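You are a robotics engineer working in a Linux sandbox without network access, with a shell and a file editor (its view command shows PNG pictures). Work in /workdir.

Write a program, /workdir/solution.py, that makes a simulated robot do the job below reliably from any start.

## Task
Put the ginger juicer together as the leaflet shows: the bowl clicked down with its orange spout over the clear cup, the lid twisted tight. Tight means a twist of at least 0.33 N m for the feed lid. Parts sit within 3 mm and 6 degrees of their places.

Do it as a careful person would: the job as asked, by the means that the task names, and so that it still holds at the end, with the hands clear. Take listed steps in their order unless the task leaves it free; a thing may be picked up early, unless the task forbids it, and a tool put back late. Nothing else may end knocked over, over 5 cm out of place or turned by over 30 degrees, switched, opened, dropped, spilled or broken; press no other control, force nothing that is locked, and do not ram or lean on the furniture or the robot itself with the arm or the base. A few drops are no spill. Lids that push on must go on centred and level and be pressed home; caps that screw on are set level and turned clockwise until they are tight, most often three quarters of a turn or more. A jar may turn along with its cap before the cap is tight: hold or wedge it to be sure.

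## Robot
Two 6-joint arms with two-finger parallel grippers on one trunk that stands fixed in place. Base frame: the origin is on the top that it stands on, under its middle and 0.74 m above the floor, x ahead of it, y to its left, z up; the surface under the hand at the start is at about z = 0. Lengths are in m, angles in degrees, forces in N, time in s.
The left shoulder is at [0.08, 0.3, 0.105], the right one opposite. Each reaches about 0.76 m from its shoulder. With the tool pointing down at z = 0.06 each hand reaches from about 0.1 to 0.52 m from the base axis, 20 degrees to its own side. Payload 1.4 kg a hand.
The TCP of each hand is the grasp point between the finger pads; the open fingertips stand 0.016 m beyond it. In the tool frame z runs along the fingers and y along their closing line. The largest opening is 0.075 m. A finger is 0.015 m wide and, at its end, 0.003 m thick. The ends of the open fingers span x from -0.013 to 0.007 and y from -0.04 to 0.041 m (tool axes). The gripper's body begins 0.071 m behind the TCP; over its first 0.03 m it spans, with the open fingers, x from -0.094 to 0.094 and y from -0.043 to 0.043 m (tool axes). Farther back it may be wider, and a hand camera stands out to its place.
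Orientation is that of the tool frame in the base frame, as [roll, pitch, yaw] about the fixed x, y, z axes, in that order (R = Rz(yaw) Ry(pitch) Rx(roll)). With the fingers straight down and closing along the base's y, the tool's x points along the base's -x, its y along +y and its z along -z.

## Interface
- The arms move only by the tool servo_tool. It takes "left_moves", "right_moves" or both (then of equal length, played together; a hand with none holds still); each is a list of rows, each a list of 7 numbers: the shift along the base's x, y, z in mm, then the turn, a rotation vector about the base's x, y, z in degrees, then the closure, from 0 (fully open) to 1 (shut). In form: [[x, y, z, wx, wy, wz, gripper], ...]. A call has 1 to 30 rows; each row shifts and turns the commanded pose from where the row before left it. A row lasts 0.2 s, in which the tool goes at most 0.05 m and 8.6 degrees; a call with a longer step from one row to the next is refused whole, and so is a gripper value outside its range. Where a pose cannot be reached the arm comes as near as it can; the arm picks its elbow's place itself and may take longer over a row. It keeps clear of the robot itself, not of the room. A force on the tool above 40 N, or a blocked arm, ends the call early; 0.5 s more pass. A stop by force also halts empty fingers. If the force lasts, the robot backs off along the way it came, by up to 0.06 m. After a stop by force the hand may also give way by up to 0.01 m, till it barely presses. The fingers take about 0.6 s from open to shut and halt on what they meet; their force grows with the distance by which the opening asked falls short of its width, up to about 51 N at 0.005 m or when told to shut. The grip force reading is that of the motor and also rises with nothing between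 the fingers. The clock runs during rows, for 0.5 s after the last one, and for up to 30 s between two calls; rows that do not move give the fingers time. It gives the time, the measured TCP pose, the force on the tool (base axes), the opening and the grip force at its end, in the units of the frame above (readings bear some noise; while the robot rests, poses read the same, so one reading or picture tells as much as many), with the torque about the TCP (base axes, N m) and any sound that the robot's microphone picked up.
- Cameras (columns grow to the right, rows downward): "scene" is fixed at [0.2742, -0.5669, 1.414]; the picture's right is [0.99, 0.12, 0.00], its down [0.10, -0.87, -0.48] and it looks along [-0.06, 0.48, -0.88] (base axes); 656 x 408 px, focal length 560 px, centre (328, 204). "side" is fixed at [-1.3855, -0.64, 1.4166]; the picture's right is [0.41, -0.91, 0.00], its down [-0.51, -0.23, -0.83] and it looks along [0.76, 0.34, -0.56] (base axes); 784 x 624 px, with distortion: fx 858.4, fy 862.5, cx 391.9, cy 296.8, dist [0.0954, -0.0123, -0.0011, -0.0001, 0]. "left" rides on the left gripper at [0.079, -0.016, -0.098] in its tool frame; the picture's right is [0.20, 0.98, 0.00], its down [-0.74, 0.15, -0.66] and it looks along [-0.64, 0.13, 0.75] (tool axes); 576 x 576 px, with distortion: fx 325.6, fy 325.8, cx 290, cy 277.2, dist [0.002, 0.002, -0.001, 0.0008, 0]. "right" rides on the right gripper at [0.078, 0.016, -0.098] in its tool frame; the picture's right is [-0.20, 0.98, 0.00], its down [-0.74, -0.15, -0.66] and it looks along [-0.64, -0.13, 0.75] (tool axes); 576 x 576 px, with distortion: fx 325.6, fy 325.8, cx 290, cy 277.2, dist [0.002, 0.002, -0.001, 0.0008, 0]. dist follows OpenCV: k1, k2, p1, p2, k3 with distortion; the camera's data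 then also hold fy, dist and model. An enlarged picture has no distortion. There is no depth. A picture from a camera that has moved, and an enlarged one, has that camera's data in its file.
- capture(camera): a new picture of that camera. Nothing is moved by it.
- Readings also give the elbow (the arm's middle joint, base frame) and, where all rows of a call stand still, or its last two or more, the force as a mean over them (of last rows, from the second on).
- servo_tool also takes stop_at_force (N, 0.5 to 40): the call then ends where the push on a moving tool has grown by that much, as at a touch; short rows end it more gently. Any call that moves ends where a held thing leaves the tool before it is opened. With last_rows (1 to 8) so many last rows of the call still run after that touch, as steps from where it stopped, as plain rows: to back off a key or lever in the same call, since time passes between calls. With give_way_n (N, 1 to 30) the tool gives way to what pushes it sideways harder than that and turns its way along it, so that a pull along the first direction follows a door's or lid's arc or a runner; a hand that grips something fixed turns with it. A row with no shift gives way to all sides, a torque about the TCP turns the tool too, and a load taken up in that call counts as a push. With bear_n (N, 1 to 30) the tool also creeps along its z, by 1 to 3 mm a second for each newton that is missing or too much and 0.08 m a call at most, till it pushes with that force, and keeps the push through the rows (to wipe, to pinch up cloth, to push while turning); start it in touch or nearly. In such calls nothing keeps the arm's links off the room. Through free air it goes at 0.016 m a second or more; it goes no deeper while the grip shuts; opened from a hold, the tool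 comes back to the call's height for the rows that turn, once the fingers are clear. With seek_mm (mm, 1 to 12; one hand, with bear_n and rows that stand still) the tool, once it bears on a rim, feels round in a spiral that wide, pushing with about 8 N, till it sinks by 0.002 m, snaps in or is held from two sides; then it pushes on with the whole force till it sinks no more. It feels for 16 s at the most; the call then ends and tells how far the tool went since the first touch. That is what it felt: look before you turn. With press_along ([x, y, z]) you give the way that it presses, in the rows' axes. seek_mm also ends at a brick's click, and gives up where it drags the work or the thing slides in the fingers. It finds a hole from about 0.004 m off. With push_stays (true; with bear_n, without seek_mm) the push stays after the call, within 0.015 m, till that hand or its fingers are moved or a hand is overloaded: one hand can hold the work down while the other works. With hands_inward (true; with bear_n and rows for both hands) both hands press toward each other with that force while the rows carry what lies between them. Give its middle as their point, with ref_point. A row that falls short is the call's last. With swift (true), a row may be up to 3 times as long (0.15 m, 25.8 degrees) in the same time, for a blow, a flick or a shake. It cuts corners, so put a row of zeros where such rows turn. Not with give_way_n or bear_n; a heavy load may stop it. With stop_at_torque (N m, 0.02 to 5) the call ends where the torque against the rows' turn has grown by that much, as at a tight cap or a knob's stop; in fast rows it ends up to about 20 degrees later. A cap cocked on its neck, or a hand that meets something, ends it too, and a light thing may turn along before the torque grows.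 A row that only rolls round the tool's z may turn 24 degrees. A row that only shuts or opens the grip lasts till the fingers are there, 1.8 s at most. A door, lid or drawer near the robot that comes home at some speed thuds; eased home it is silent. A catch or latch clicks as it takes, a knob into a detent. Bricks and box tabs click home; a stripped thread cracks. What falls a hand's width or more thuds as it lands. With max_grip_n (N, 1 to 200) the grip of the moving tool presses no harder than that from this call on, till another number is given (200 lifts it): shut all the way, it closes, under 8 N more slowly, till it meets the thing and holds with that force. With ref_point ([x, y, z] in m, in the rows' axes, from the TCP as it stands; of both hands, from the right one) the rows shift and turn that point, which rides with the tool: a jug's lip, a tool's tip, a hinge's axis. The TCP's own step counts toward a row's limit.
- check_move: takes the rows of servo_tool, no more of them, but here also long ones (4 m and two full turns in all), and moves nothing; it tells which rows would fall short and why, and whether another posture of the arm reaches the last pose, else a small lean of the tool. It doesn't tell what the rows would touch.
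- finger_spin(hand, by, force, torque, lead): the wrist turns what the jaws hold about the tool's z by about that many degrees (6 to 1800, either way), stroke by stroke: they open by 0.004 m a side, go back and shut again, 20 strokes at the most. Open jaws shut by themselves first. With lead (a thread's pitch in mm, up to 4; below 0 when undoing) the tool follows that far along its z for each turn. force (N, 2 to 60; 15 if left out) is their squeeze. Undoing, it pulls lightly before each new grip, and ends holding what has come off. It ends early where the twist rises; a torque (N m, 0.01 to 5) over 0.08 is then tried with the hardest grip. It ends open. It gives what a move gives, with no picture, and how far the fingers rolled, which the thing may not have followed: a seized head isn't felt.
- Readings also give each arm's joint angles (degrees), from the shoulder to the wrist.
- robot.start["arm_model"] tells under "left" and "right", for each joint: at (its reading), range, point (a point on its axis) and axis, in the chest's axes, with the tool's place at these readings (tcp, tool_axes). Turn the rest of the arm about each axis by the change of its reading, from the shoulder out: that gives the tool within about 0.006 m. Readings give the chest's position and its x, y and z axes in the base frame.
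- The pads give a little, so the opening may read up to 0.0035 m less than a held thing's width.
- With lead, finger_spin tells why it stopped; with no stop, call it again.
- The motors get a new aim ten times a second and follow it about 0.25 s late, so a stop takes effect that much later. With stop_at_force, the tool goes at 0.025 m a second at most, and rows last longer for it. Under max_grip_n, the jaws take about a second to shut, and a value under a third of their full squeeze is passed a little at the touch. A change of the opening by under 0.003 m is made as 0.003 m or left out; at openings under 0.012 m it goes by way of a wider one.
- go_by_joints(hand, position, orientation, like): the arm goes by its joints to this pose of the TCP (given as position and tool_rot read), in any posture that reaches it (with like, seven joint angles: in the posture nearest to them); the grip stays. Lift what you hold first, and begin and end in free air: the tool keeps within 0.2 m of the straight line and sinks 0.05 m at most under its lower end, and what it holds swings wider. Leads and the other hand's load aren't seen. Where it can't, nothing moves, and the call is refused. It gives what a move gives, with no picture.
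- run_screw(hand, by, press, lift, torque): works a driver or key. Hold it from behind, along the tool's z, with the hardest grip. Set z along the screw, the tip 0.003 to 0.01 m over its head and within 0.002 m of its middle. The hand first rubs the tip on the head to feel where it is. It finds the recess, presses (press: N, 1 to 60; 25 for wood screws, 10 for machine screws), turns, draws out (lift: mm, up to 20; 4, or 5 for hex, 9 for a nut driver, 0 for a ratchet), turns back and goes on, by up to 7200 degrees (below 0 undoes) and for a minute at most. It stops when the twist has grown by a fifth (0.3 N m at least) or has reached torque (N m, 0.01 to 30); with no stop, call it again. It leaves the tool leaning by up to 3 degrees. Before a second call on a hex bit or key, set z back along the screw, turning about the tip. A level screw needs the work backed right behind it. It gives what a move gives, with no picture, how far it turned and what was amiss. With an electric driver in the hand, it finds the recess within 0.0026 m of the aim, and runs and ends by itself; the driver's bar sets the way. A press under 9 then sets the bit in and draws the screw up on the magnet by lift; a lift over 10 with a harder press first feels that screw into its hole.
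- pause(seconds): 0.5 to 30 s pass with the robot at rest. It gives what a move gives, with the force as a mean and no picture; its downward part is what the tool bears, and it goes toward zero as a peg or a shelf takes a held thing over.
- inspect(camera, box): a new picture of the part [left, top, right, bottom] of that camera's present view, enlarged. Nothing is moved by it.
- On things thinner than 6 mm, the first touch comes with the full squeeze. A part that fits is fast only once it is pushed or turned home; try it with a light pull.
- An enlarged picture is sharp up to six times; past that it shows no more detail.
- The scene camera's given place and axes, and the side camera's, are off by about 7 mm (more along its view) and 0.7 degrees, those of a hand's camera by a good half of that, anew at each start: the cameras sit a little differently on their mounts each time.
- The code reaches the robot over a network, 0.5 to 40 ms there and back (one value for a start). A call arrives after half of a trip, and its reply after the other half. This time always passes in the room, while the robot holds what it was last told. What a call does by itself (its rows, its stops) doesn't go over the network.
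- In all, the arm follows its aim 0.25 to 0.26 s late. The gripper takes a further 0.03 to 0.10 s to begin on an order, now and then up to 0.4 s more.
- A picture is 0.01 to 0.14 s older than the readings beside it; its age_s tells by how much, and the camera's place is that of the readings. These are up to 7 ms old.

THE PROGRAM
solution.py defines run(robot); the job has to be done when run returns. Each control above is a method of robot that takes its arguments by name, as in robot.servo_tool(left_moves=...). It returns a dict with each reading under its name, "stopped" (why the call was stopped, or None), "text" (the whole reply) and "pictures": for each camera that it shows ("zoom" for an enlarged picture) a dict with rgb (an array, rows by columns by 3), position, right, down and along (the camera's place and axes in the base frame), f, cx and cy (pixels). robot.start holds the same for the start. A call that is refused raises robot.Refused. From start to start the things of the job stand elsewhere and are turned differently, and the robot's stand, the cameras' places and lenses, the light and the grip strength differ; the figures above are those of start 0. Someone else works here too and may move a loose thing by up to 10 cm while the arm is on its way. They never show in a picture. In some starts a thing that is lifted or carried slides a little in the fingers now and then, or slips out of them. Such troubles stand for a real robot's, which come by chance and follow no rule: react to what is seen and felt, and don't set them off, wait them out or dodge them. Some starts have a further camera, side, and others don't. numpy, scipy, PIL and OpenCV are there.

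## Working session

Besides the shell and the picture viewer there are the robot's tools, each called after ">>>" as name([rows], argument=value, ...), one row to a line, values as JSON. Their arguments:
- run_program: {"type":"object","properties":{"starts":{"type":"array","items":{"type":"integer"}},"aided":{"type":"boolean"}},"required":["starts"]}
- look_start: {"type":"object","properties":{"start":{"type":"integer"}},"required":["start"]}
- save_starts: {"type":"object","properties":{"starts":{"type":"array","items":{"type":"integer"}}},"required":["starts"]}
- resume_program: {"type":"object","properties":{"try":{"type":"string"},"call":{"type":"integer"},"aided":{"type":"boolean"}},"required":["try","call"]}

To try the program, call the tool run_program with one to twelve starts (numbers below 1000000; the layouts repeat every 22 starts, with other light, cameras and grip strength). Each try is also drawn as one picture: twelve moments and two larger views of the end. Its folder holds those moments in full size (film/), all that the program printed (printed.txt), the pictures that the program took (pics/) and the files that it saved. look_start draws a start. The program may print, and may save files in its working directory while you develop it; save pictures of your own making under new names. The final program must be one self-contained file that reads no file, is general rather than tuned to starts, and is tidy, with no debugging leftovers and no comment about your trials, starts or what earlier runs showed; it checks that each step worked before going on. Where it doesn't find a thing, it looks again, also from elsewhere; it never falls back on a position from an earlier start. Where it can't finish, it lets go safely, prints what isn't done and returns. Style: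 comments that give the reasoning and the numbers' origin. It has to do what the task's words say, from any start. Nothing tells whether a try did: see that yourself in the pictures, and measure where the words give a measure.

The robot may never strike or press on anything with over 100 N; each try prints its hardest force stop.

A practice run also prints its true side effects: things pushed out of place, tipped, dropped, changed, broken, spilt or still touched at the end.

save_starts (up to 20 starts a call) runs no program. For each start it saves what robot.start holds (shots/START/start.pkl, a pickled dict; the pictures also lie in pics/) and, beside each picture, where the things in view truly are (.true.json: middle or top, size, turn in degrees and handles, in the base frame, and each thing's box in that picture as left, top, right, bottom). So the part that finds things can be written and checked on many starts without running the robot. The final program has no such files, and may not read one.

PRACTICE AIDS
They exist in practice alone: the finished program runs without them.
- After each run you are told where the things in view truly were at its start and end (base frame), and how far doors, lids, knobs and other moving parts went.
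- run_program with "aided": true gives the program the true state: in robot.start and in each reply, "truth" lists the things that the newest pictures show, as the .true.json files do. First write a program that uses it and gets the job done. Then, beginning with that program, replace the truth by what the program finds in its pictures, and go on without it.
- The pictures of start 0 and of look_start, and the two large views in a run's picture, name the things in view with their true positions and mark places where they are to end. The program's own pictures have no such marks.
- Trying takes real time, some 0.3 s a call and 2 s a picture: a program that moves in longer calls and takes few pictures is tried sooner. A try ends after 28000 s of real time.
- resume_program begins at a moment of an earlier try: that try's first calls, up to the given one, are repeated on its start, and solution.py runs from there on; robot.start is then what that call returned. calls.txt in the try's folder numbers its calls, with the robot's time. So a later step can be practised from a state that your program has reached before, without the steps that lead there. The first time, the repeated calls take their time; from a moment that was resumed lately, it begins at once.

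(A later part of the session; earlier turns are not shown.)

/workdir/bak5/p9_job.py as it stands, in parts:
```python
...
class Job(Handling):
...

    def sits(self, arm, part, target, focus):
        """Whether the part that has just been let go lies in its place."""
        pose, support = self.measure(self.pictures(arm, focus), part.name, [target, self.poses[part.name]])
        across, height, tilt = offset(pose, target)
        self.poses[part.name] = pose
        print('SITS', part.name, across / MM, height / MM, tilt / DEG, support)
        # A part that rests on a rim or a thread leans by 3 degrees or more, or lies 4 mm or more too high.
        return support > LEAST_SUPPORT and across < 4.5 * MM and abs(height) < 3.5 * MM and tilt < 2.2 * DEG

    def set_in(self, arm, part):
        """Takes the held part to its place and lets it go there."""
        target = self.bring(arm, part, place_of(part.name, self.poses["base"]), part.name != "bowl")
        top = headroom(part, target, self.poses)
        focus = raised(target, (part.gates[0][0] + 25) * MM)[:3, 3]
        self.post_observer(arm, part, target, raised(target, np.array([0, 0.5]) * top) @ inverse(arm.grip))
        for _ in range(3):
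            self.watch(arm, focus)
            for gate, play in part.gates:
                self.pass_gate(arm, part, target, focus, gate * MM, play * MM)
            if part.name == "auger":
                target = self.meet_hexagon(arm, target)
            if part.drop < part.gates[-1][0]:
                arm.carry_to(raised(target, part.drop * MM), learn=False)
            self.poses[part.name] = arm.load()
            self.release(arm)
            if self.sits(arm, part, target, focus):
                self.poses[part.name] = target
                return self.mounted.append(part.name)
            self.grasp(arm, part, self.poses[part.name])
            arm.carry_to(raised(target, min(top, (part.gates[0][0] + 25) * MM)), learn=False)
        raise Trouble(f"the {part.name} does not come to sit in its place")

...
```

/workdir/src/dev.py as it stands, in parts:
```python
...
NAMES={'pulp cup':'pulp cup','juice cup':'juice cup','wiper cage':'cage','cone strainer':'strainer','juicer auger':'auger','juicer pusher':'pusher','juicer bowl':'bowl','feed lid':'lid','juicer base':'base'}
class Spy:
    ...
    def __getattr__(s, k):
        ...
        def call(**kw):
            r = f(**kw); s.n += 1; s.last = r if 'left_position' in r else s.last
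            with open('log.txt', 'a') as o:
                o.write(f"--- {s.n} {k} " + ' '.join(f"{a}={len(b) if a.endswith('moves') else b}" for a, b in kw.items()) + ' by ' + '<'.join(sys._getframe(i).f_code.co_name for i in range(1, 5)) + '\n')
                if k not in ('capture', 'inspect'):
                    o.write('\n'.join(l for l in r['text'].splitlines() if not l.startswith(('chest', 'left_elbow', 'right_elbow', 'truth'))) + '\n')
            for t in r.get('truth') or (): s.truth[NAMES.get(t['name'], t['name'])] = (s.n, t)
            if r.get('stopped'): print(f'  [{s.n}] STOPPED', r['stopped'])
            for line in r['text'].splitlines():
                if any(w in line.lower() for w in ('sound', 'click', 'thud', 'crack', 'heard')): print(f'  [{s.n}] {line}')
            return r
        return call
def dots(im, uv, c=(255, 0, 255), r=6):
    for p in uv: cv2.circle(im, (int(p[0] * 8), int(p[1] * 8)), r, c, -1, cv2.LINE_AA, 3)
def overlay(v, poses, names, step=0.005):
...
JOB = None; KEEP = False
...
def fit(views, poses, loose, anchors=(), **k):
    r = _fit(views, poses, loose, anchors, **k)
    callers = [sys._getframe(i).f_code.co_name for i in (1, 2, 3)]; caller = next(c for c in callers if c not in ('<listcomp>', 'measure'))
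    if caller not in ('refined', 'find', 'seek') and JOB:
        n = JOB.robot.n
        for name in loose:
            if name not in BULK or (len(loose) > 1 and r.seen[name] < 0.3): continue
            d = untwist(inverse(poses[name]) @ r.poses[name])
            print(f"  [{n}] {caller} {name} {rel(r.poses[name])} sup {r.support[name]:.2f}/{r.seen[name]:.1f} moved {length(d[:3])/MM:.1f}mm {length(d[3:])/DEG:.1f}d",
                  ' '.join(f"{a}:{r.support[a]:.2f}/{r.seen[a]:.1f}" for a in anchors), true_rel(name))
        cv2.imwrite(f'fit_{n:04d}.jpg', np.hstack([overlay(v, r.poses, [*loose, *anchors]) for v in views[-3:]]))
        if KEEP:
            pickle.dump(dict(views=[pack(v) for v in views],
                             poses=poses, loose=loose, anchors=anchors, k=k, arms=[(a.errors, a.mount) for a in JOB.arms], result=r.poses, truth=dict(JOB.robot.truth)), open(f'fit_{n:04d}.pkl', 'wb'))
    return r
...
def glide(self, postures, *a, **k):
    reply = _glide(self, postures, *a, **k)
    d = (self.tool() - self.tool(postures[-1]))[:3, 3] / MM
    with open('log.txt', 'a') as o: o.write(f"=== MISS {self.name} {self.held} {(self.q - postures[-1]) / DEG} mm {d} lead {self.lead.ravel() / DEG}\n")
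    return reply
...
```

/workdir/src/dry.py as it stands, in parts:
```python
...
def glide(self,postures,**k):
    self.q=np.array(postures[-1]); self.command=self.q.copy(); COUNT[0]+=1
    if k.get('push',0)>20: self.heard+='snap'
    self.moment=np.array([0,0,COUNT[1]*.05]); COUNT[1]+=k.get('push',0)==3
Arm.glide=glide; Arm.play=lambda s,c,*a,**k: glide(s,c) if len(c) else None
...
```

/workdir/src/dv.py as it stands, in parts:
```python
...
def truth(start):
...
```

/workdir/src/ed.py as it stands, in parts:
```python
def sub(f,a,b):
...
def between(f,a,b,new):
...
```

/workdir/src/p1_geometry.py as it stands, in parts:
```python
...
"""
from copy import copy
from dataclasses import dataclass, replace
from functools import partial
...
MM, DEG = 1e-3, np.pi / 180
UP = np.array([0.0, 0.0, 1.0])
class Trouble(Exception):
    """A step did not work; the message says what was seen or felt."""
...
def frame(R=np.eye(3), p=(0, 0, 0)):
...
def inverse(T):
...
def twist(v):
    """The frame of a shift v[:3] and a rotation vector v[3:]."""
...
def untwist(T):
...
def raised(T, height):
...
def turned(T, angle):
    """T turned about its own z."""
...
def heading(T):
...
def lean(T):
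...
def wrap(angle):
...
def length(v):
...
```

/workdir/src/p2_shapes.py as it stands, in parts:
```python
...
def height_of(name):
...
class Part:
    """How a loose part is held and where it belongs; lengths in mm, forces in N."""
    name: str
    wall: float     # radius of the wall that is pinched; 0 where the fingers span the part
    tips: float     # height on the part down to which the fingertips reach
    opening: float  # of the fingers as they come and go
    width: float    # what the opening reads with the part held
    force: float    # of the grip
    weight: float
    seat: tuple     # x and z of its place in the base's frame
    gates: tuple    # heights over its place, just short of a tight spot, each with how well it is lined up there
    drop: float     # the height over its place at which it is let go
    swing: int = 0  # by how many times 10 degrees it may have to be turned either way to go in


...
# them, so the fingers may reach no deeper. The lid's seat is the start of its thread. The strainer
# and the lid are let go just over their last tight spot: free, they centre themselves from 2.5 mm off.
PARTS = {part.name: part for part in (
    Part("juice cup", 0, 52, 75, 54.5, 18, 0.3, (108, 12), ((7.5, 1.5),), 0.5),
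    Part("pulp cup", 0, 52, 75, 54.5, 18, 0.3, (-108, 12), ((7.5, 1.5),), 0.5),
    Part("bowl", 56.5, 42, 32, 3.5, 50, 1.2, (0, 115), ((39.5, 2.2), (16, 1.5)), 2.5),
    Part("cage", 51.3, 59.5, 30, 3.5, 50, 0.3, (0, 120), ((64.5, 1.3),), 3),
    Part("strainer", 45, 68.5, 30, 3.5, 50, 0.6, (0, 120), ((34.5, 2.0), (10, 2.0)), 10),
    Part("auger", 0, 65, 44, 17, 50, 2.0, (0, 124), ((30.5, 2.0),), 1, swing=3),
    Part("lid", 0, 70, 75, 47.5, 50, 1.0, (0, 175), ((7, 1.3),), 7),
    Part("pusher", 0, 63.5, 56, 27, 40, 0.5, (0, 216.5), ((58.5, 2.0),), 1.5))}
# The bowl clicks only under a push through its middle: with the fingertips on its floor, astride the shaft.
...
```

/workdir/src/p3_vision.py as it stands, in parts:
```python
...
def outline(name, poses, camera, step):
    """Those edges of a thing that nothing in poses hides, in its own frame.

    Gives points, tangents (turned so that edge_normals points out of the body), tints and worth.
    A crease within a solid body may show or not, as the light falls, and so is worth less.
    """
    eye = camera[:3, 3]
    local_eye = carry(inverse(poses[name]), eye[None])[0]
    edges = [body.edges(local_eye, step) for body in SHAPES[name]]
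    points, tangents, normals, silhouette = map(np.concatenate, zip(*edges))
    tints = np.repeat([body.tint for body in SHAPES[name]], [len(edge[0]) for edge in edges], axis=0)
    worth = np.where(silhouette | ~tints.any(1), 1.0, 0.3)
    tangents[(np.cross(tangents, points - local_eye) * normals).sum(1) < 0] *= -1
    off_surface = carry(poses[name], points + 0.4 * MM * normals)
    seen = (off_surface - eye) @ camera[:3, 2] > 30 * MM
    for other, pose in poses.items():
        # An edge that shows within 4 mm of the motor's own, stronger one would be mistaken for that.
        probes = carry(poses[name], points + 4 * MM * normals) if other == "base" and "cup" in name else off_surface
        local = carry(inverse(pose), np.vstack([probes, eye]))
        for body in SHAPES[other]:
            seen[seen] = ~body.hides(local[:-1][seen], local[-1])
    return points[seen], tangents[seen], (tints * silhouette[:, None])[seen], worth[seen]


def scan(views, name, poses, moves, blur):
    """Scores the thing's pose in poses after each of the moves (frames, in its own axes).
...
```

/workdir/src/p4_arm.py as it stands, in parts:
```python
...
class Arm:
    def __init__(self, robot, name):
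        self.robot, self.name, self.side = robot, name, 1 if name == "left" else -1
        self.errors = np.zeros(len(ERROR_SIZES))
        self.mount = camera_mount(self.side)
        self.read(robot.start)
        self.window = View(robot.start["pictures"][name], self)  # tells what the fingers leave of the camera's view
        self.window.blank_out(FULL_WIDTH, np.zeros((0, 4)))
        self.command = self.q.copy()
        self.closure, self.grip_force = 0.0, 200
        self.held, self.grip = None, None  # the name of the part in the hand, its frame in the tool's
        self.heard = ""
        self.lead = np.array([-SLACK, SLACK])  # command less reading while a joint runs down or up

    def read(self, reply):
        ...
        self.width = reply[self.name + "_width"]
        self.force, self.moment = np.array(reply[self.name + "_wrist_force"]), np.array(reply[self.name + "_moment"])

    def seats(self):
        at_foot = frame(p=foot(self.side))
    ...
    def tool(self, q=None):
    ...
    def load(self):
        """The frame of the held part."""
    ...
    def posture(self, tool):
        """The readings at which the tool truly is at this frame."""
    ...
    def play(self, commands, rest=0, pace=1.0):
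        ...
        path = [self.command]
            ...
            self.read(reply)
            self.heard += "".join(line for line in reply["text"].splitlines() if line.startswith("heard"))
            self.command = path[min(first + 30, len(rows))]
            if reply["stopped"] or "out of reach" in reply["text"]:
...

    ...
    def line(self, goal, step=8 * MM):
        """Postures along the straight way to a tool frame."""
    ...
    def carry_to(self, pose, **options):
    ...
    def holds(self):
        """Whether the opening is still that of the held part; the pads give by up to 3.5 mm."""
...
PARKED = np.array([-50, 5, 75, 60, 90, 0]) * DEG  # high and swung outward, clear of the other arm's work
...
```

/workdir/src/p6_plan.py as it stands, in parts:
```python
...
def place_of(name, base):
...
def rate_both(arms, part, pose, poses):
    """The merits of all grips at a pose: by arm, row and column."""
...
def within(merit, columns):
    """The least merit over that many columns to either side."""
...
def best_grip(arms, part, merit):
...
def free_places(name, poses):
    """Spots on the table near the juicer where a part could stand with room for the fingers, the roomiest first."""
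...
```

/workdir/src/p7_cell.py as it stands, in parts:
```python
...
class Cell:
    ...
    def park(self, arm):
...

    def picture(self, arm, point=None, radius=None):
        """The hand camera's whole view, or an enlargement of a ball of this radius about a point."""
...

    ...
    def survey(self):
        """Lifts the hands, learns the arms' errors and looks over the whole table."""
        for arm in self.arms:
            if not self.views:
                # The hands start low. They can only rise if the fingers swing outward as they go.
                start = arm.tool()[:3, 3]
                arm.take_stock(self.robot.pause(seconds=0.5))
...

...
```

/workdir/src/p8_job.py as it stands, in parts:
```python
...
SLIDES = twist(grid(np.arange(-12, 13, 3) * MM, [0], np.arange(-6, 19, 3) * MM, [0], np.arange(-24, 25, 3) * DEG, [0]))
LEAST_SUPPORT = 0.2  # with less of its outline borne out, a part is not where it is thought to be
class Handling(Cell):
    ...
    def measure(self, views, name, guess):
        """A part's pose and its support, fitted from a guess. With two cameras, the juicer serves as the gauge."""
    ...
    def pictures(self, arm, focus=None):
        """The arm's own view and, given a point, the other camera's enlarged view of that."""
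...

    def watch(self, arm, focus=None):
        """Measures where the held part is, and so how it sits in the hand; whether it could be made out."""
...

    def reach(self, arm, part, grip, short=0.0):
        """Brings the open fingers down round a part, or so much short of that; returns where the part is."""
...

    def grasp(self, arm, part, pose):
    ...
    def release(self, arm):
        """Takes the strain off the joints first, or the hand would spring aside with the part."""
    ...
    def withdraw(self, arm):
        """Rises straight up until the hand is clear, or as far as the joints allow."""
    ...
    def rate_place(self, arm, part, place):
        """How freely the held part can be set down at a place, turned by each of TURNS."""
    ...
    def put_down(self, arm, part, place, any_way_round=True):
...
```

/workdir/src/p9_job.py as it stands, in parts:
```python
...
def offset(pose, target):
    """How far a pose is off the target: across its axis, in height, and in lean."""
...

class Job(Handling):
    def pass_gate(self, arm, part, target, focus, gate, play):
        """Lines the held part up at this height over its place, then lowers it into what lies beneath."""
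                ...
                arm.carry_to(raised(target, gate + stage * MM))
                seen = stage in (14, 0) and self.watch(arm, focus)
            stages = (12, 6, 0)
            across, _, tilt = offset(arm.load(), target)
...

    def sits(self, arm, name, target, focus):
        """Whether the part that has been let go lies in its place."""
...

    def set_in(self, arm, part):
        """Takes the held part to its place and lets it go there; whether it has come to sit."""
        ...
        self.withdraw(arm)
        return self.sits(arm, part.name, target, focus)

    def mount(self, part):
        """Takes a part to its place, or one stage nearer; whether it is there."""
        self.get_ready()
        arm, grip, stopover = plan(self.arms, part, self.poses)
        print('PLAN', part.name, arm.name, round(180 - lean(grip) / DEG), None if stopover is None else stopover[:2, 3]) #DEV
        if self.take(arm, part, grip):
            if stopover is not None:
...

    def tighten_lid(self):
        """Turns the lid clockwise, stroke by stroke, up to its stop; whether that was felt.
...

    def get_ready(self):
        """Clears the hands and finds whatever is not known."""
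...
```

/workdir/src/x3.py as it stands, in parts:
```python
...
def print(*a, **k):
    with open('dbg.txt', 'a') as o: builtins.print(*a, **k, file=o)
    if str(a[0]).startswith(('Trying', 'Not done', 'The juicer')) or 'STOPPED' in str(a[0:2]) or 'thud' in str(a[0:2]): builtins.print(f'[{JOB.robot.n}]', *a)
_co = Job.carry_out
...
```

```bash
cd /workdir/src; python3 - <<'E'
from ed import *
sub('p3_vision.py','''        # An edge that shows within 4 mm of the motor's own, stronger one would be mistaken for that.''','''        # A cup's flank that shows within 4 mm of the motor's own, stronger edge would be mistaken for that.''')
# heard
sub('p4_arm.py','''        self.read(robot.start)
''','''        self.heard = ""
        self.read(robot.start)
''')
sub('p4_arm.py','''        self.heard = ""
        self.lead''','''        self.lead''')
sub('p4_arm.py','''            self.heard += "".join(line for line in reply["text"].splitlines() if line.startswith("heard"))
''','')
sub('p4_arm.py','''np.array(reply[self.name + "_moment"])
''','''np.array(reply[self.name + "_moment"])
        self.heard += "".join(line for line in reply["text"].splitlines() if line.startswith("heard"))
''')
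sub('p1_geometry.py','from copy import copy\n','from contextlib import suppress\nfrom copy import copy\n')
# parts
sub('p2_shapes.py','''    swing: int = 0  # by how many''','''    slant: float    # the most that it may seem to lean when in its place, in degrees
    swing: int = 0  # by how many''')
for a,b in (('((7.5, 1.5),), 0.5),\n    Part("pulp','((7.5, 1.5),), 0.5, 3.2),\n    Part("pulp'),('((7.5, 1.5),), 0.5),\n    Part("bowl','((7.5, 1.5),), 0.5, 3.2),\n    Part("bowl'),('(16, 1.5)), 2.5)','(16, 1.5)), 2.5, 2.2)'),('((64.5, 1.3),), 3)','((64.5, 1.3),), 3, 2.2)'),
  ('(10, 2.0)), 10)','(10, 2.0)), 10, 2.2)'),('1, swing=3)','1, 6, swing=3)'),('((7, 1.3),), 7)','((7, 1.3),), 7, 2.2)'),('((58.5, 2.0),), 1.5)','((58.5, 2.0),), 1.5, 3.2)')):
    sub('p2_shapes.py',a,b)
sub('p2_shapes.py','''from 2.5 mm off.
''','''from 2.5 mm off.
# A part that rests on a rim leans by 3 degrees, a cup by 4.4; the auger's flights blur its lean.
''')
# park
sub('p7_cell.py','''    def picture(self, arm,''','''    def park_both(self):
        """One arm may be boxed in by the other; then it goes last."""
        first, second = sorted(self.arms, key=lambda arm: length(arm.q - PARKED))
        with suppress(NoWay):
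            self.park(first)
        self.park(second)
        self.park(first)

    def picture(self, arm,''')
between('p8_job.py','    def watch(','    def reach(','''    def watch(self, arm, focus=None, trust=1.0):
        """Measures where the held part is, and so how it sits in the hand; whether it could be made out.

        With a trust under 1, the new measure is averaged with the old one.
        """
        name, views, expected = arm.held, self.pictures(arm, focus), arm.load()
        if not arm.holds():
            raise Trouble(f"the {name} has slipped from the fingers")
        pose, support = self.measure(views, name, expected)
        pose = expected @ twist(trust * untwist(inverse(expected) @ pose))
        slid = arm.tool() @ np.vstack([np.eye(4)[None], SLIDES]) @ arm.grip
        scores = scan(views[:1], name, {name: expected}, inverse(expected) @ slid, 2 * MM)
        if scores.max() > 1.2 * scores[0]:
            # Against a busy background some slide always fits a little better, so it has to fit clearly better.
            other, more = self.measure(views, name, slid[scores.argmax()])
            if more > 1.2 * support + 0.05:
                pose, support = other, more
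        if support > LEAST_SUPPORT:
            arm.grip = inverse(arm.tool()) @ pose
        return support > LEAST_SUPPORT

''')
sub('p9_job.py','self.watch(arm, focus)\n            stages','self.watch(arm, focus, trust=0.6 if attempt else 1.0)\n            stages')
between('p9_job.py','    def sits(','    def set_in(','''    def sits(self, arm, part, target, focus):
        """Whether the part that has been let go lies in its place."""
        views = self.pictures(arm, focus)
        pose, support = max((self.measure(views, part.name, guess) for guess in (target, self.poses[part.name])),
                            key=lambda result: result[1])
        # Its top is what shows best. A part that is held up by a rim lies 4 mm or more too high.
        top = frame(p=height_of(part.name) * UP)
        across, height, tilt = offset(pose @ top, target @ top)
        turn = abs(wrap(heading(pose) - heading(target))) * (part.name == "bowl")
        print('SITS', part.name, across / MM, height / MM, tilt / DEG, support) #DEV
        good = (support > LEAST_SUPPORT and across < 4.5 * MM and abs(height) < 3.5 * MM
                and tilt < part.slant * DEG and turn < 5 * DEG)
        self.poses[part.name] = target if good else pose
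        return good

''')
sub('p9_job.py','self.sits(arm, part.name, target, focus)','self.sits(arm, part, target, focus)')
sub('p9_job.py','''        self.get_ready()
        arm, grip, stopover''','''        self.get_ready()
        if part.name in self.mounted:
            return True
        arm, grip, stopover''')
between('p9_job.py','    def tighten_lid(','    def get_ready(','''    def stroke(self, arm):
        """Turns the held lid clockwise by up to 80 degrees; whether its stop was felt.

        The lid runs free for 60 degrees. Over the next 30 its twist grows to about 0.35 N m, and
        there it stops hard. The joints' friction shows in the reading, so the free run is the zero.
        """
        held, angle, stiff = arm.load(), 0.0, 0.0
        while angle < 78 * DEG:
            # At the stop, each degree adds 0.3 N m.
            step = (8 if self.twisted < 40 * DEG else 4 if stiff == 0 and self.twisted < 76 * DEG else 1.5) * DEG
            angle, self.twisted = angle + step, self.twisted + step
            # The hand follows the lid down its thread.
            arm.carry_to(raised(turned(held, -angle), (arm.load() - held)[2, 3]), push=3, learn=False)
            moment = arm.moment[2] + np.cross((arm.tool() - held)[:3, 3], arm.force)[2]
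            if self.twisted < 42 * DEG:
                self.free_run.append(moment)
            twisting = moment - min(np.median(self.free_run), 0.25)  # friction alone stays under 0.25 N m
            stiff = stiff + step if twisting > 0.3 else 0.0
            print(f'TWIST {self.twisted / DEG:.0f} read {wrap(heading(held) - heading(arm.load())) / DEG:.0f} z {(arm.load() - held)[2, 3] / MM:.1f} M {moment:.2f} {twisting:.2f}', arm.force) #DEV
            # Weak fingers slip at the stop before they reach 0.65 N m.
            if twisting > 0.65 or (stiff > 30 * DEG and twisting > 0.4):
                return True
        return False

    def tighten_lid(self):
        """Turns the lid, stroke by stroke, up to its stop; whether it is tight and level."""
        lid = PARTS["lid"]
        if not self.mount(lid):
            return False
        # A stroke of 80 degrees is 4 columns to either side of its middle.
        arm, grip = best_grip(self.arms, lid, within(rate_both(self.arms, lid, self.poses["lid"], self.poses), 4))
        grip = turned(grip, -40 * DEG)
        start = self.reach(arm, lid, grip)
        for _ in range(4):
            self.grasp(arm, lid, start)
            stopped = self.stroke(arm)
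            if stopped and self.twisted < 45 * DEG:
                # So early a stop means that it is cocked: it is turned back, to be set on anew.
                arm.carry_to(start, learn=False)
                self.release(arm)
                self.mounted.remove("lid")
                self.twisted, self.free_run = 0.0, []
                raise Trouble("the lid jams")
            self.release(arm)
            if stopped:
                self.withdraw(arm)
                return self.sits(arm, lid, raised(place_of("lid", self.poses["base"]), -LID_TRAVEL), None)
            back = np.linspace(wrap(heading(self.poses["lid"]) - heading(start)), 0, 20)
            arm.glide(arm.posture(turned(start, back[1:]) @ inverse(grip)))
        return False

    def clear_hands(self):
        """Gets both hands empty and out of the way, whatever has gone before."""
        for arm in self.arms:
            name = arm.held
            if name in self.mounted:
                self.release(arm)
            elif name and not arm.holds():
                self.release(arm)
                self.lost[name] = self.poses.pop(name)
            self.withdraw(arm)
        for arm in self.arms:
            if arm.held:
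                with suppress(NoWay):
                    self.park(self.other(arm))
                part = PARTS[arm.held]
                places = free_places(part.name, self.poses)
                self.put_down(arm, part, max(places, key=lambda place: self.rate_place(arm, part, place).max()))
        self.park_both()
        return True

''')
sub('p9_job.py','''        for arm in self.arms:
            self.park(arm)

    def steps''','''        self.park_both()

    def steps''')
sub('p9_job.py','''class Job(Handling):
''','''LID_TRAVEL = 3.5 * MM  # down its thread, from loose to tight


class Job(Handling):
    def __init__(self, robot):
        super().__init__(robot)
        self.twisted, self.free_run = 0.0, []  # how far the lid has been turned; the moments read while it ran free

''')
sub('dev.py',"""            for t in r.get('truth') or (): s.truth[NAMES.get(t['name'], t['name'])] = (s.n, t)
""","""            for t in r.get('truth') or ():
                nm = NAMES.get(t['name'], t['name']); old = s.truth.get(nm)
                if old and JOB and nm not in s.__dict__.setdefault('handled', set()) | {a.held for a in JOB.arms} and length(np.subtract(old[1]['centre'], t['centre'])) > .004:
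                    print(f"MOVED {nm} between {old[0]} and {s.n}: {old[1]['centre']} -> {t['centre']} tilt {t['tilt']} mounted {nm in JOB.mounted}")
                s.truth[nm] = (s.n, t)
                if JOB and nm not in {a.held for a in JOB.arms}: s.__dict__.setdefault('handled', set()).discard(nm)
            if JOB: s.__dict__.setdefault('handled', set()).update(a.held for a in JOB.arms)
""")
sub('x3.py',"('Trying', 'Not done', 'The juicer')","('Trying', 'Not done', 'The juicer', 'MOVED')")
sub('dev.py',"c not in ('<listcomp>', 'measure')","c not in ('<listcomp>', 'measure', '<genexpr>')")
sub('dev.py',"for i in (1, 2, 3)]","for i in (1, 2, 3, 4)]")
sub('dry.py',"COUNT[1]*.05]","(COUNT[1]>20)*.8]")
E
cat > rep.sh <<'E'
#!/bin/sh
# short report of run dirs
cd /workdir/runs; for d in "$@"; do echo "== $d"; grep -v "^  \[" $d/dbg.txt | grep -v "^TWIST\|^HEX e\|^| true" | awk '{printf "%s; ", $0}' | sed -E 's/([0-9]\.[0-9])[0-9]+/\1/g; s/== checkpoint [^:]*: call ([0-9]+);/\n[\1]/g; s/(GATE|SITS|PLAN) (juice cup|pulp cup|bowl|cage|strainer|auger|pusher|lid)/\1 \2/g; s/GATE [a-z ]+/G/g; s/SITS [a-z ]+/S /g; s/ None//g; s/PLAN //g; s/\[[- 0-9.]+\] ;//g' | tr -d '\n' | cut -c1-1500; echo; done
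E
chmod +x rep.sh; ./build.sh; python3 dry.py 2 0 3; ./go.sh
```

```text
0 LEFT [] 14s juic r d0.35 e24 a54 s1.0 | pulp l d0.33 e29 a71 s1.0 | bowl l d0.35 e22 a63 s1.0 | cage l d0.29 e22 a83 s1.0 | stra l d0.28 e19 a85 s1.0 | auge l d0.31 e24 a93 s1.0 | lid r d0.34 e22 a121 s0.9 | push l d0.23 e21 a84 s1.0
3 LEFT [] 14s juic r d0.38 e40 a101 s1.0 | pulp l d0.32 e25 a88 s1.0 | bowl l d0.33 e22 a95 s1.0 | cage l d0.28 e16 a92 s1.0 | stra r d0.30 e22 a112 s1.0 | auge r d0.23 e23 a83 s1.0 | lid r d0.29 e13 a88 s1.0 | push r d0.26 e21 a87 s1.0
STATE = None
```

>>> run_program(starts=[67,68,69,71,72,73,74,75], aided=true)

```text
start 67: the program ran to its end; ended at 1309 s after 570 calls; force stops 0; side effects: none; picture: runs/037_start67/film.png
truly, at the start (base frame, m): pulp cup middle [0.109, -0.119, 0.04], turned -80.0 degrees; juice cup middle [0.183, 0.138, 0.04], turned 43.0 degrees; wiper cage middle [0.248, 0.252, 0.035], turned -176.0 degrees; cone strainer middle [0.207, -0.286, 0.04], turned -125.0 degrees; juicer auger middle [0.461, -0.077, 0.041], turned -171.0 degrees; juicer pusher middle [0.123, -0.023, 0.042], turned -128.0 degrees; juicer bowl middle [0.482, 0.246, 0.033], turned 171.0 degrees; feed lid middle [0.525, -0.374, 0.05], turned 64.0 degrees; juicer base middle [0.33, -0.055, 0.076], turned -90.0 degrees; juicer leaflet middle [0.619, -0.055, 0.133], turned -90.0 degrees; drip pan middle [0.281, -0.596, 0.015], turned -65.0 degrees; cross bar middle [0.44, -0.62, 0.012], turned -87.0 degrees; walnut tray middle [0.22, 0.6, 0.014], turned -90.0 degrees
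truly, at the end (base frame, m): pulp cup middle [0.33, 0.054, 0.052], turned -49.0 degrees; juice cup middle [0.329, -0.163, 0.052], turned 12.0 degrees; wiper cage middle [0.331, -0.055, 0.155], turned 127.0 degrees; cone strainer middle [0.331, -0.055, 0.16], turned -108.0 degrees; juicer auger middle [0.33, -0.055, 0.165], turned 153.0 degrees; juicer pusher middle [0.329, -0.056, 0.258], turned 152.0 degrees; juicer bowl middle [0.33, -0.054, 0.148], turned -91.0 degrees; feed lid middle [0.33, -0.055, 0.221], turned 5.0 degrees; drip pan middle [0.281, -0.596, 0.015], turned -65.0 degrees; walnut tray middle [0.22, 0.6, 0.014], turned -90.0 degrees; cross bar middle [0.44, -0.62, 0.012], turned -87.0 degrees; honey press frame middle [0.33, -0.805, 0.08], turned -90.0 degrees; spindle rest middle [0.462, -0.835, 0.02], turned -90.0 degrees; honey press leaflet middle [0.619, -0.805, 0.133], turned -90.0 degrees
[309] Trying to set the strainer in its place: the fingers came down on the strainer.
[370] MOVED auger between 369 and 370: [0.461, -0.077, 0.041] -> [0.481, -0.137, 0.041] tilt 0 mounted False
[372] Trying to set the auger in its place: the auger is no longer where it was.
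[570] The juicer is put together.

start 68: the program ran to its end; ended at 1138 s after 514 calls; force stops 0; side effects: none; picture: runs/037_start68/film.png
truly, at the start (base frame, m): pulp cup middle [0.467, 0.186, 0.04], turned -79.0 degrees; juice cup middle [0.109, 0.019, 0.04], turned -98.0 degrees; wiper cage middle [0.189, 0.4, 0.035], turned -12.0 degrees; cone strainer middle [0.287, -0.089, 0.04], turned -36.0 degrees; juicer auger middle [0.47, 0.069, 0.041], turned -97.0 degrees; juicer pusher middle [0.159, 0.172, 0.042], turned 131.0 degrees; juicer bowl middle [0.431, 0.363, 0.033], turned -89.0 degrees; feed lid middle [0.516, -0.192, 0.05], turned 31.0 degrees; juicer base middle [0.33, 0.145, 0.076], turned -90.0 degrees; cross bar middle [0.44, -0.42, 0.012], turned -87.0 degrees; drip pan middle [0.281, -0.396, 0.015], turned -65.0 degrees; juicer leaflet middle [0.619, 0.145, 0.133], turned -90.0 degrees; honey press frame middle [0.33, -0.605, 0.08], turned -90.0 degrees; spindle rest middle [0.462, -0.635, 0.02], turned -90.0 degrees; honey press leaflet middle [0.619, -0.605, 0.133], turned -90.0 degrees
truly, at the end (base frame, m): pulp cup middle [0.329, 0.252, 0.052], turned -89.0 degrees; juice cup middle [0.329, 0.038, 0.052], turned -158.0 degrees; wiper cage middle [0.33, 0.145, 0.155], turned -30.0 degrees; cone strainer middle [0.33, 0.145, 0.16], turned -4.0 degrees; juicer auger middle [0.33, 0.145, 0.165], turned -31.0 degrees; juicer pusher middle [0.329, 0.144, 0.258], turned 70.0 degrees; juicer bowl middle [0.33, 0.146, 0.148], turned -91.0 degrees; feed lid middle [0.33, 0.145, 0.221], turned 2.0 degrees; honey press frame middle [0.33, -0.605, 0.08], turned -90.0 degrees; spindle rest middle [0.462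, -0.635, 0.02], turned -90.0 degrees; comb basket middle [0.3, -0.81, 0.04], turned -90.0 degrees; drip pan middle [0.281, -0.396, 0.015], turned -65.0 degrees; walnut tray middle [0.22, 0.8, 0.014], turned -90.0 degrees; cross bar middle [0.44, -0.42, 0.012], turned -87.0 degrees; pressing plate middle [0.43, -0.805, 0.024], turned -90.0 degrees; honey press leaflet middle [0.619, -0.605, 0.133], turned -90.0 degrees
[514] The juicer is put together.

start 69: the program ran to its end; ended at 1146 s after 514 calls; force stops 0; side effects: none; picture: runs/037_start69/film.png
truly, at the start (base frame, m): pulp cup middle [0.102, -0.172, 0.04], turned -23.0 degrees; juice cup middle [0.161, 0.034, 0.04], turned -139.0 degrees; wiper cage middle [0.253, 0.343, 0.035], turned 155.0 degrees; cone strainer middle [0.27, -0.205, 0.04], turned -90.0 degrees; juicer auger middle [0.464, -0.098, 0.041], turned -85.0 degrees; juicer pusher middle [0.155, 0.16, 0.042], turned -96.0 degrees; juicer bowl middle [0.418, 0.3, 0.033], turned -82.0 degrees; feed lid middle [0.419, -0.233, 0.05], turned -67.0 degrees; drip pan middle [0.281, -0.496, 0.015], turned -65.0 degrees; cross bar middle [0.44, -0.52, 0.012], turned -87.0 degrees; juicer base middle [0.33, 0.045, 0.076], turned -90.0 degrees; juicer leaflet middle [0.619, 0.045, 0.133], turned -90.0 degrees; honey press frame middle [0.33, -0.705, 0.08], turned -90.0 degrees
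truly, at the end (base frame, m): pulp cup middle [0.33, 0.153, 0.052], turned 38.0 degrees; juice cup middle [0.329, -0.063, 0.052], turned -169.0 degrees; wiper cage middle [0.33, 0.044, 0.155], turned 60.0 degrees; cone strainer middle [0.33, 0.045, 0.16], turned -78.0 degrees; juicer auger middle [0.33, 0.045, 0.165], turned -87.0 degrees; juicer pusher middle [0.329, 0.045, 0.258], turned -156.0 degrees; juicer bowl middle [0.33, 0.046, 0.148], turned -91.0 degrees; feed lid middle [0.33, 0.045, 0.221], turned -117.0 degrees; honey press frame middle [0.33, -0.705, 0.08], turned -90.0 degrees; drip pan middle [0.281, -0.496, 0.015], turned -65.0 degrees; walnut tray middle [0.22, 0.7, 0.014], turned -90.0 degrees; cross bar middle [0.44, -0.52, 0.012], turned -87.0 degrees; spindle rest middle [0.462, -0.735, 0.02], turned -90.0 degrees; honey press leaflet middle [0.619, -0.705, 0.133], turned -90.0 degrees; comb basket middle [0.3, -0.91, 0.04], turned -90.0 degrees; pressing plate middle [0.43, -0.905, 0.024], turned -90.0 degrees
[514] The juicer is put together.

start 71: the program ran to its end; ended at 1182 s after 531 calls; force stops 0; side effects: none; picture: runs/037_start71/film.png
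truly, at the start (base frame, m): pulp cup middle [0.157, -0.205, 0.04], turned 40.0 degrees; juice cup middle [0.136, -0.051, 0.04], turned -126.0 degrees; wiper cage middle [0.126, 0.155, 0.035], turned 133.0 degrees; cone strainer middle [0.209, -0.314, 0.04], turned -83.0 degrees; juicer auger middle [0.463, -0.031, 0.041], turned 9.0 degrees; juicer pusher middle [0.127, 0.036, 0.042], turned -6.0 degrees; juicer bowl middle [0.388, 0.182, 0.033], turned -87.0 degrees; feed lid middle [0.409, -0.356, 0.05], turned 129.0 degrees; juicer base middle [0.33, -0.055, 0.076], turned -90.0 degrees; juicer leaflet middle [0.619, -0.055, 0.133], turned -90.0 degrees; drip pan middle [0.281, -0.596, 0.015], turned -65.0 degrees; cross bar middle [0.44, -0.62, 0.012], turned -87.0 degrees; walnut tray middle [0.22, 0.6, 0.014], turned -90.0 degrees
truly, at the end (base frame, m): pulp cup middle [0.329, 0.052, 0.052], turned 58.0 degrees; juice cup middle [0.329, -0.162, 0.052], turned -87.0 degrees; wiper cage middle [0.33, -0.055, 0.155], turned 49.0 degrees; cone strainer middle [0.33, -0.055, 0.16], turned -47.0 degrees; juicer auger middle [0.33, -0.055, 0.165], turned -28.0 degrees; juicer pusher middle [0.33, -0.055, 0.258], turned -87.0 degrees; juicer bowl middle [0.33, -0.054, 0.148], turned -90.0 degrees; feed lid middle [0.33, -0.055, 0.221], turned 68.0 degrees; drip pan middle [0.281, -0.596, 0.015], turned -65.0 degrees; walnut tray middle [0.22, 0.6, 0.014], turned -90.0 degrees; cross bar middle [0.44, -0.62, 0.012], turned -87.0 degrees; honey press frame middle [0.33, -0.805, 0.08], turned -90.0 degrees; spindle rest middle [0.462, -0.835, 0.02], turned -90.0 degrees; honey press leaflet middle [0.619, -0.805, 0.133], turned -90.0 degrees
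[338] Trying to set the auger in its place: the fingers came down on the auger.
[531] The juicer is put together.

start 72: the program did not end by itself; ended at 180 s after 77 calls; force stops 0; side effects: none; picture: runs/037_start72/film.png
truly, at the start (base frame, m): pulp cup middle [0.121, -0.072, 0.04], turned -20.0 degrees; juice cup middle [0.138, 0.191, 0.04], turned 160.0 degrees; wiper cage middle [0.223, 0.421, 0.035], turned 130.0 degrees; cone strainer middle [0.18, -0.184, 0.04], turned -171.0 degrees; juicer auger middle [0.463, 0.094, 0.041], turned -11.0 degrees; juicer pusher middle [0.164, 0.037, 0.042], turned 45.0 degrees; juicer bowl middle [0.406, 0.403, 0.033], turned -70.0 degrees; feed lid middle [0.431, -0.115, 0.05], turned 82.0 degrees; juicer base middle [0.33, 0.145, 0.076], turned -90.0 degrees; cross bar middle [0.44, -0.42, 0.012], turned -87.0 degrees; drip pan middle [0.281, -0.396, 0.015], turned -65.0 degrees; juicer leaflet middle [0.619, 0.145, 0.133], turned -90.0 degrees; honey press frame middle [0.33, -0.605, 0.08], turned -90.0 degrees; spindle rest middle [0.462, -0.635, 0.02], turned -90.0 degrees; honey press leaflet middle [0.619, -0.605, 0.133], turned -90.0 degrees
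truly, at the end (base frame, m): pulp cup middle [0.121, -0.072, 0.04], turned -20.0 degrees; juice cup middle [0.138, 0.191, 0.04], turned 160.0 degrees; wiper cage middle [0.223, 0.421, 0.035], turned 130.0 degrees; cone strainer middle [0.18, -0.184, 0.04], turned -171.0 degrees; juicer auger middle [0.463, 0.094, 0.041], turned -11.0 degrees; juicer pusher middle [0.108, 0.117, 0.042], turned 42.0 degrees; juicer bowl middle [0.406, 0.403, 0.033], turned -70.0 degrees; feed lid middle [0.431, -0.115, 0.05], turned 82.0 degrees; honey press frame middle [0.33, -0.605, 0.08], turned -90.0 degrees; spindle rest middle [0.462, -0.635, 0.02], turned -90.0 degrees; comb basket middle [0.3, -0.81, 0.04], turned -90.0 degrees; walnut tray middle [0.22, 0.8, 0.014], turned -90.0 degrees; drip pan middle [0.281, -0.396, 0.015], turned -65.0 degrees; cross bar middle [0.44, -0.42, 0.012], turned -87.0 degrees; pressing plate middle [0.43, -0.805, 0.024], turned -90.0 degrees; honey press leaflet middle [0.619, -0.605, 0.133], turned -90.0 degrees
[32] MOVED pusher between 31 and 32: [0.164, 0.037, 0.042] -> [0.108, 0.117, 0.042] tilt 0 mounted False

start 73: the program ran to its end; ended at 1411 s after 638 calls; force stops 0; side effects: none; picture: runs/037_start73/film.png
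truly, at the start (base frame, m): pulp cup middle [0.187, -0.156, 0.04], turned -173.0 degrees; juice cup middle [0.221, 0.256, 0.04], turned 29.0 degrees; wiper cage middle [0.128, 0.095, 0.035], turned -100.0 degrees; cone strainer middle [0.081, -0.146, 0.04], turned -108.0 degrees; juicer auger middle [0.463, -0.03, 0.041], turned 84.0 degrees; juicer pusher middle [0.47, 0.142, 0.042], turned -133.0 degrees; juicer bowl middle [0.408, 0.322, 0.033], turned 99.0 degrees; feed lid middle [0.407, -0.287, 0.05], turned 155.0 degrees; drip pan middle [0.281, -0.496, 0.015], turned -65.0 degrees; cross bar middle [0.44, -0.52, 0.012], turned -87.0 degrees; juicer base middle [0.33, 0.045, 0.076], turned -90.0 degrees; juicer leaflet middle [0.619, 0.045, 0.133], turned -90.0 degrees; honey press frame middle [0.33, -0.705, 0.08], turned -90.0 degrees
truly, at the end (base frame, m): pulp cup middle [0.33, 0.153, 0.052], turned -145.0 degrees; juice cup middle [0.33, -0.063, 0.052], turned 6.0 degrees; wiper cage middle [0.331, 0.045, 0.155], turned -136.0 degrees; cone strainer middle [0.331, 0.044, 0.16], turned -15.0 degrees; juicer auger middle [0.33, 0.045, 0.165], turned 87.0 degrees; juicer pusher middle [0.47, 0.142, 0.042], turned -133.0 degrees; juicer bowl middle [0.33, 0.046, 0.148], turned -91.0 degrees; feed lid middle [0.33, 0.045, 0.221], turned 114.0 degrees; honey press frame middle [0.33, -0.705, 0.08], turned -90.0 degrees; drip pan middle [0.281, -0.496, 0.015], turned -65.0 degrees; cross bar middle [0.44, -0.52, 0.012], turned -87.0 degrees; walnut tray middle [0.22, 0.7, 0.014], turned -90.0 degrees; spindle rest middle [0.462, -0.735, 0.02], turned -90.0 degrees; honey press leaflet middle [0.619, -0.705, 0.133], turned -90.0 degrees; comb basket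 middle [0.3, -0.91, 0.04], turned -90.0 degrees; pressing plate middle [0.43, -0.905, 0.024], turned -90.0 degrees
[249]   [249] STOPPED stopped in row 23 (left hand): the held thing left the tool; the commanded pose is now the measured one
[249]   [249] heard: thud
[250] Trying to set the bowl in its place: the left arm was stopped: stopped in row 23 (left hand): the held thing left the tool; the commanded pose is now the measured one.
[582] Trying to twist the lid tight: the lid is no longer where it was.
[591] Trying to twist the lid tight: the lid is no longer where it was.
[600] Trying to twist the lid tight: the lid is no longer where it was.
[609] Trying to twist the lid tight: the lid is no longer where it was.
[618] Trying to twist the lid tight: the lid is no longer where it was.
[626] Trying to twist the lid tight: the lid is no longer where it was.
[635] Trying to twist the lid tight: the lid is no longer where it was.
[638] Not done: twist the lid tight; set the pusher in its place.

start 74: the program ran to its end; ended at 1133 s after 524 calls; force stops 0; side effects: none; picture: runs/037_start74/film.png
truly, at the start (base frame, m): pulp cup middle [0.141, -0.083, 0.04], turned 179.0 degrees; juice cup middle [0.13, 0.12, 0.04], turned -76.0 degrees; wiper cage middle [0.262, 0.27, 0.035], turned -59.0 degrees; cone strainer middle [0.238, -0.314, 0.04], turned 168.0 degrees; juicer auger middle [0.464, -0.209, 0.041], turned 179.0 degrees; juicer pusher middle [0.242, 0.14, 0.042], turned 114.0 degrees; juicer bowl middle [0.43, 0.171, 0.033], turned -78.0 degrees; feed lid middle [0.434, -0.416, 0.05], turned 159.0 degrees; juicer base middle [0.33, -0.055, 0.076], turned -90.0 degrees; juicer leaflet middle [0.619, -0.055, 0.133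], turned -90.0 degrees; drip pan middle [0.281, -0.596, 0.015], turned -65.0 degrees; cross bar middle [0.44, -0.62, 0.012], turned -87.0 degrees; walnut tray middle [0.22, 0.6, 0.014], turned -90.0 degrees
truly, at the end (base frame, m): pulp cup middle [0.33, 0.053, 0.052], turned -142.0 degrees; juice cup middle [0.329, -0.163, 0.052], turned -118.0 degrees; wiper cage middle [0.329, -0.056, 0.155], turned -61.0 degrees; cone strainer middle [0.329, -0.054, 0.16], turned 176.0 degrees; juicer auger middle [0.33, -0.055, 0.165], turned 153.0 degrees; juicer pusher middle [0.33, -0.054, 0.258], turned 73.0 degrees; juicer bowl middle [0.33, -0.054, 0.148], turned -90.0 degrees; feed lid middle [0.33, -0.055, 0.221], turned 108.0 degrees; drip pan middle [0.281, -0.596, 0.015], turned -65.0 degrees; walnut tray middle [0.22, 0.6, 0.014], turned -90.0 degrees; cross bar middle [0.44, -0.62, 0.012], turned -87.0 degrees; honey press frame middle [0.33, -0.805, 0.08], turned -90.0 degrees; spindle rest middle [0.462, -0.835, 0.02], turned -90.0 degrees; honey press leaflet middle [0.619, -0.805, 0.133], turned -90.0 degrees
[524] The juicer is put together.

start 75: the program ran to its end; ended at 1177 s after 527 calls; force stops 0; side effects: none; picture: runs/037_start75/film.png
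truly, at the start (base frame, m): pulp cup middle [0.251, -0.056, 0.04], turned 169.0 degrees; juice cup middle [0.182, 0.133, 0.04], turned -101.0 degrees; wiper cage middle [0.248, 0.421, 0.035], turned 75.0 degrees; cone strainer middle [0.171, -0.17, 0.04], turned -75.0 degrees; juicer auger middle [0.465, 0.084, 0.041], turned 178.0 degrees; juicer pusher middle [0.138, -0.051, 0.042], turned 81.0 degrees; juicer bowl middle [0.424, 0.385, 0.033], turned -80.0 degrees; feed lid middle [0.402, -0.11, 0.05], turned 129.0 degrees; juicer base middle [0.33, 0.145, 0.076], turned -90.0 degrees; cross bar middle [0.44, -0.42, 0.012], turned -87.0 degrees; drip pan middle [0.281, -0.396, 0.015], turned -65.0 degrees; juicer leaflet middle [0.619, 0.145, 0.133], turned -90.0 degrees; honey press frame middle [0.33, -0.605, 0.08], turned -90.0 degrees; spindle rest middle [0.462, -0.635, 0.02], turned -90.0 degrees; honey press leaflet middle [0.619, -0.605, 0.133], turned -90.0 degrees
truly, at the end (base frame, m): pulp cup middle [0.329, 0.253, 0.052], turned 177.0 degrees; juice cup middle [0.33, 0.038, 0.052], turned -114.0 degrees; wiper cage middle [0.33, 0.145, 0.155], turned 37.0 degrees; cone strainer middle [0.33, 0.145, 0.16], turned -3.0 degrees; juicer auger middle [0.329, 0.145, 0.165], turned -149.0 degrees; juicer pusher middle [0.329, 0.146, 0.258], turned 119.0 degrees; juicer bowl middle [0.33, 0.146, 0.148], turned -91.0 degrees; feed lid middle [0.33, 0.145, 0.221], turned 30.0 degrees; honey press frame middle [0.33, -0.605, 0.08], turned -90.0 degrees; spindle rest middle [0.462, -0.635, 0.02], turned -90.0 degrees; comb basket middle [0.3, -0.81, 0.04], turned -90.0 degrees; drip pan middle [0.281, -0.396, 0.015], turned -65.0 degrees; walnut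 tray middle [0.22, 0.8, 0.014], turned -90.0 degrees; cross bar middle [0.44, -0.42, 0.012], turned -87.0 degrees; pressing plate middle [0.43, -0.805, 0.024], turned -90.0 degrees; honey press leaflet middle [0.619, -0.605, 0.133], turned -90.0 degrees
[527] The juicer is put together.
```

```bash
cd /workdir/runs; ls 037_start72; cat 037_start72/printed.txt; cut -c1-170 037_start72/dbg.txt; tail -3 037_start72/calls.txt | cut -c1-200; free -m; dmesg 2>/dev/null | tail -5; echo; sed -n '/checkpoint set the auger/,$p' 037_start73/dbg.txt | cut -c1-190 | head -30
```

```text
calls.txt
dbg.txt
film
film.png
log.txt
pics
printed.txt
solution.py
state_74.pkl
survey.pkl
[32] MOVED pusher between 31 and 32: [0.164, 0.037, 0.042] -> [0.108, 0.117, 0.042] tilt 0 mounted False
MOVED pusher between 31 and 32: [0.164, 0.037, 0.042] -> [0.108, 0.117, 0.042] tilt 0 mounted False
== checkpoint find the juicer's base cpu 22: call 74
  [77] find leaflet in 20 views: (198.8,-0.1,1.4) lean(0.0,-0.0) yaw 90.1 
  [77] find lid in 20 views: (102.2,-259.6,0.1) lean(-0.0,0.0) yaw 89.8 | true[77] (101,-260,0..100) tilt 0 yaw 172
  [77] find cage in 20 views: (-108.2,275.7,0.1) lean(-0.0,-0.0) yaw 89.8 | true[77] (-107,276,0..70) tilt 0 yaw -140
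  [77] find strainer in 20 views: (-150.8,-329.4,0.1) lean(0.0,0.0) yaw 89.8 | true[77] (-150,-329,0..80) tilt 0 yaw -81
  [77] find pulp cup in 20 views: (-209.3,-217.7,-0.1) lean(0.0,0.0) yaw 89.8 | true[77] (-209,-217,0..80) tilt 0 yaw 70
  [77] find bowl in 20 views: (77.1,258.9,-0.6) lean(0.0,-0.0) yaw 18.9 | true[77] (76,258,0..66) tilt 0 yaw 20
  [77] find pusher in 20 views: (-223.1,-28.1,-0.0) lean(0.0,-0.0) yaw 89.8 | true[77] (-222,-28,0..83) tilt 0 yaw 132
  [77] find auger in 20 views: (133.4,-50.9,0.0) lean(-0.0,-0.0) yaw 89.8 | true[77] (133,-51,0..82) tilt 0 yaw 79
75 175.0 s servo_tool
76 178.1 s servo_tool
77 179.9 s servo_tool
               total        used        free      shared  buff/cache   available
Mem:            3984         331        3055          13         823        3653
Swap:              0           0           0

== checkpoint set the auger in its place cpu 314: call 477
PLAN lid right 45 None
  [488] look_again lid (76.0,-332.1,0.3) lean(-0.0,-0.0) yaw 91.8 sup 0.80/1.0 moved 1.7mm 0.0d  | true[488] (77,-332,0..100) tilt 0 yaw -115
  [494] reach lid (76.7,-334.6,-0.1) lean(-0.1,0.1) yaw 91.8 sup 0.76/0.7 moved 2.6mm 0.2d  | true[494] (77,-332,0..100) tilt 0 yaw -115
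  [499] watch lid (74.8,-337.2,114.3) lean(0.5,0.4) yaw 91.8 sup 0.56/0.8 moved 3.3mm 0.5d  | true[499] (76,-335,113..215) tilt 1 yaw -115
  [505] watch lid (-2.6,2.3,216.1) lean(-0.6,-0.9) yaw 140.3 sup 0.44/0.7 moved 5.3mm 0.8d  | true[505] (-2,2,215..318) tilt 1 yaw -65
  [505] watch lid (-2.6,2.4,216.0) lean(-0.6,-0.9) yaw 140.3 sup 0.45/0.7 moved 1.7mm 0.8d  | true[505] (-2,2,215..318) tilt 1 yaw -65
  [510] watch lid (-2.5,-0.7,190.8) lean(0.0,0.6) yaw 139.9 sup 0.48/1.5 moved 2.3mm 0.2d base:0.60/0.4 bowl:0.44/0.9 cage:0.36/1.0 | true[510] (-3,1,190..292) tilt 1 yaw -65
  [515] watch lid (-1.0,-0.9,179.2) lean(0.3,0.4) yaw 140.1 sup 0.52/1.5 moved 0.6mm 0.1d base:0.59/0.4 bowl:0.23/0.9 cage:0.27/1.0 | true[515] (-1,0,178..280) tilt 1 yaw -65
  [521] watch lid (-0.4,-0.4,180.8) lean(0.0,-0.0) yaw 139.9 sup 0.50/1.5 moved 0.3mm 0.0d base:0.60/0.4 bowl:0.24/0.9 cage:0.27/1.0 | true[521] (0,0,181..281) tilt 0 yaw -65
GATE lid 1 -1.2
  [527] sits lid (-0.1,0.0,175.0) lean(-0.2,-0.1) yaw 140.0 sup 0.51/1.5 moved 0.1mm 0.2d base:0.59/0.4 bowl:0.22/0.9 cage:0.27/1.0 | true[527] (0,0,175..275) tilt 0 yaw -66
  [527] sits lid (-0.1,0.1,175.0) lean(-0.2,-0.1) yaw 139.9 sup 0.51/1.5 moved 5.8mm 0.2d base:0.59/0.4 bowl:0.23/0.9 cage:0.28/1.0 | true[527] (0,0,175..275) tilt 0 yaw -66
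SITS lid 0.39599225694685647 -0.016417629658427302 0.19854611506965575 0.5094895975100079
== checkpoint set the lid in its place cpu 319: call 527
  [537] reach lid (-1.5,-0.6,176.2) lean(-0.3,0.5) yaw 140.0 sup 0.34/0.6 moved 2.0mm 0.6d  | true[537] (0,0,175..275) tilt 0 yaw -66
TWIST 8 read 8 z -0.9 M 0.19 0.00 [ 0.9 -4.3  5.1]
TWIST 16 read 16 z -1.0 M 0.14 -0.03 [ 2.  -5.3  5.1]
TWIST 24 read 24 z -1.7 M 0.19 0.00 [ 1.8 -4.3  5.3]
TWIST 32 read 32 z -2.0 M 0.14 -0.03 [ 2.1 -4.1  6. ]
TWIST 40 read 40 z -2.4 M 0.12 -0.03 [ 1.8 -4.9  5.7]
TWIST 44 read 44 z -2.9 M 0.18 0.04 [-0.2 -2.9  7. ]
TWIST 48 read 48 z -3.1 M 0.19 0.05 [-4.6  1.   1.7]
TWIST 52 read 52 z -3.3 M 0.18 0.04 [-6.   2.  -0.1]
TWIST 56 read 56 z -3.3 M 0.18 0.04 [-5.7  0.8 -0.2]
TWIST 60 read 60 z -3.6 M 0.15 0.01 [-5.   1.4 -0.2]
TWIST 64 read 64 z -4.0 M 0.21 0.07 [-5.   0.   0.4]
TWIST 68 read 68 z -4.1 M 0.30 0.16 [-6.6  0.1 -0.6]
TWIST 72 read 72 z -4.1 M 0.35 0.20 [-6.8 -0.4 -0.6]
TWIST 76 read 76 z -4.5 M 0.43 0.28 [-6.9 -1.3  0.4]
```

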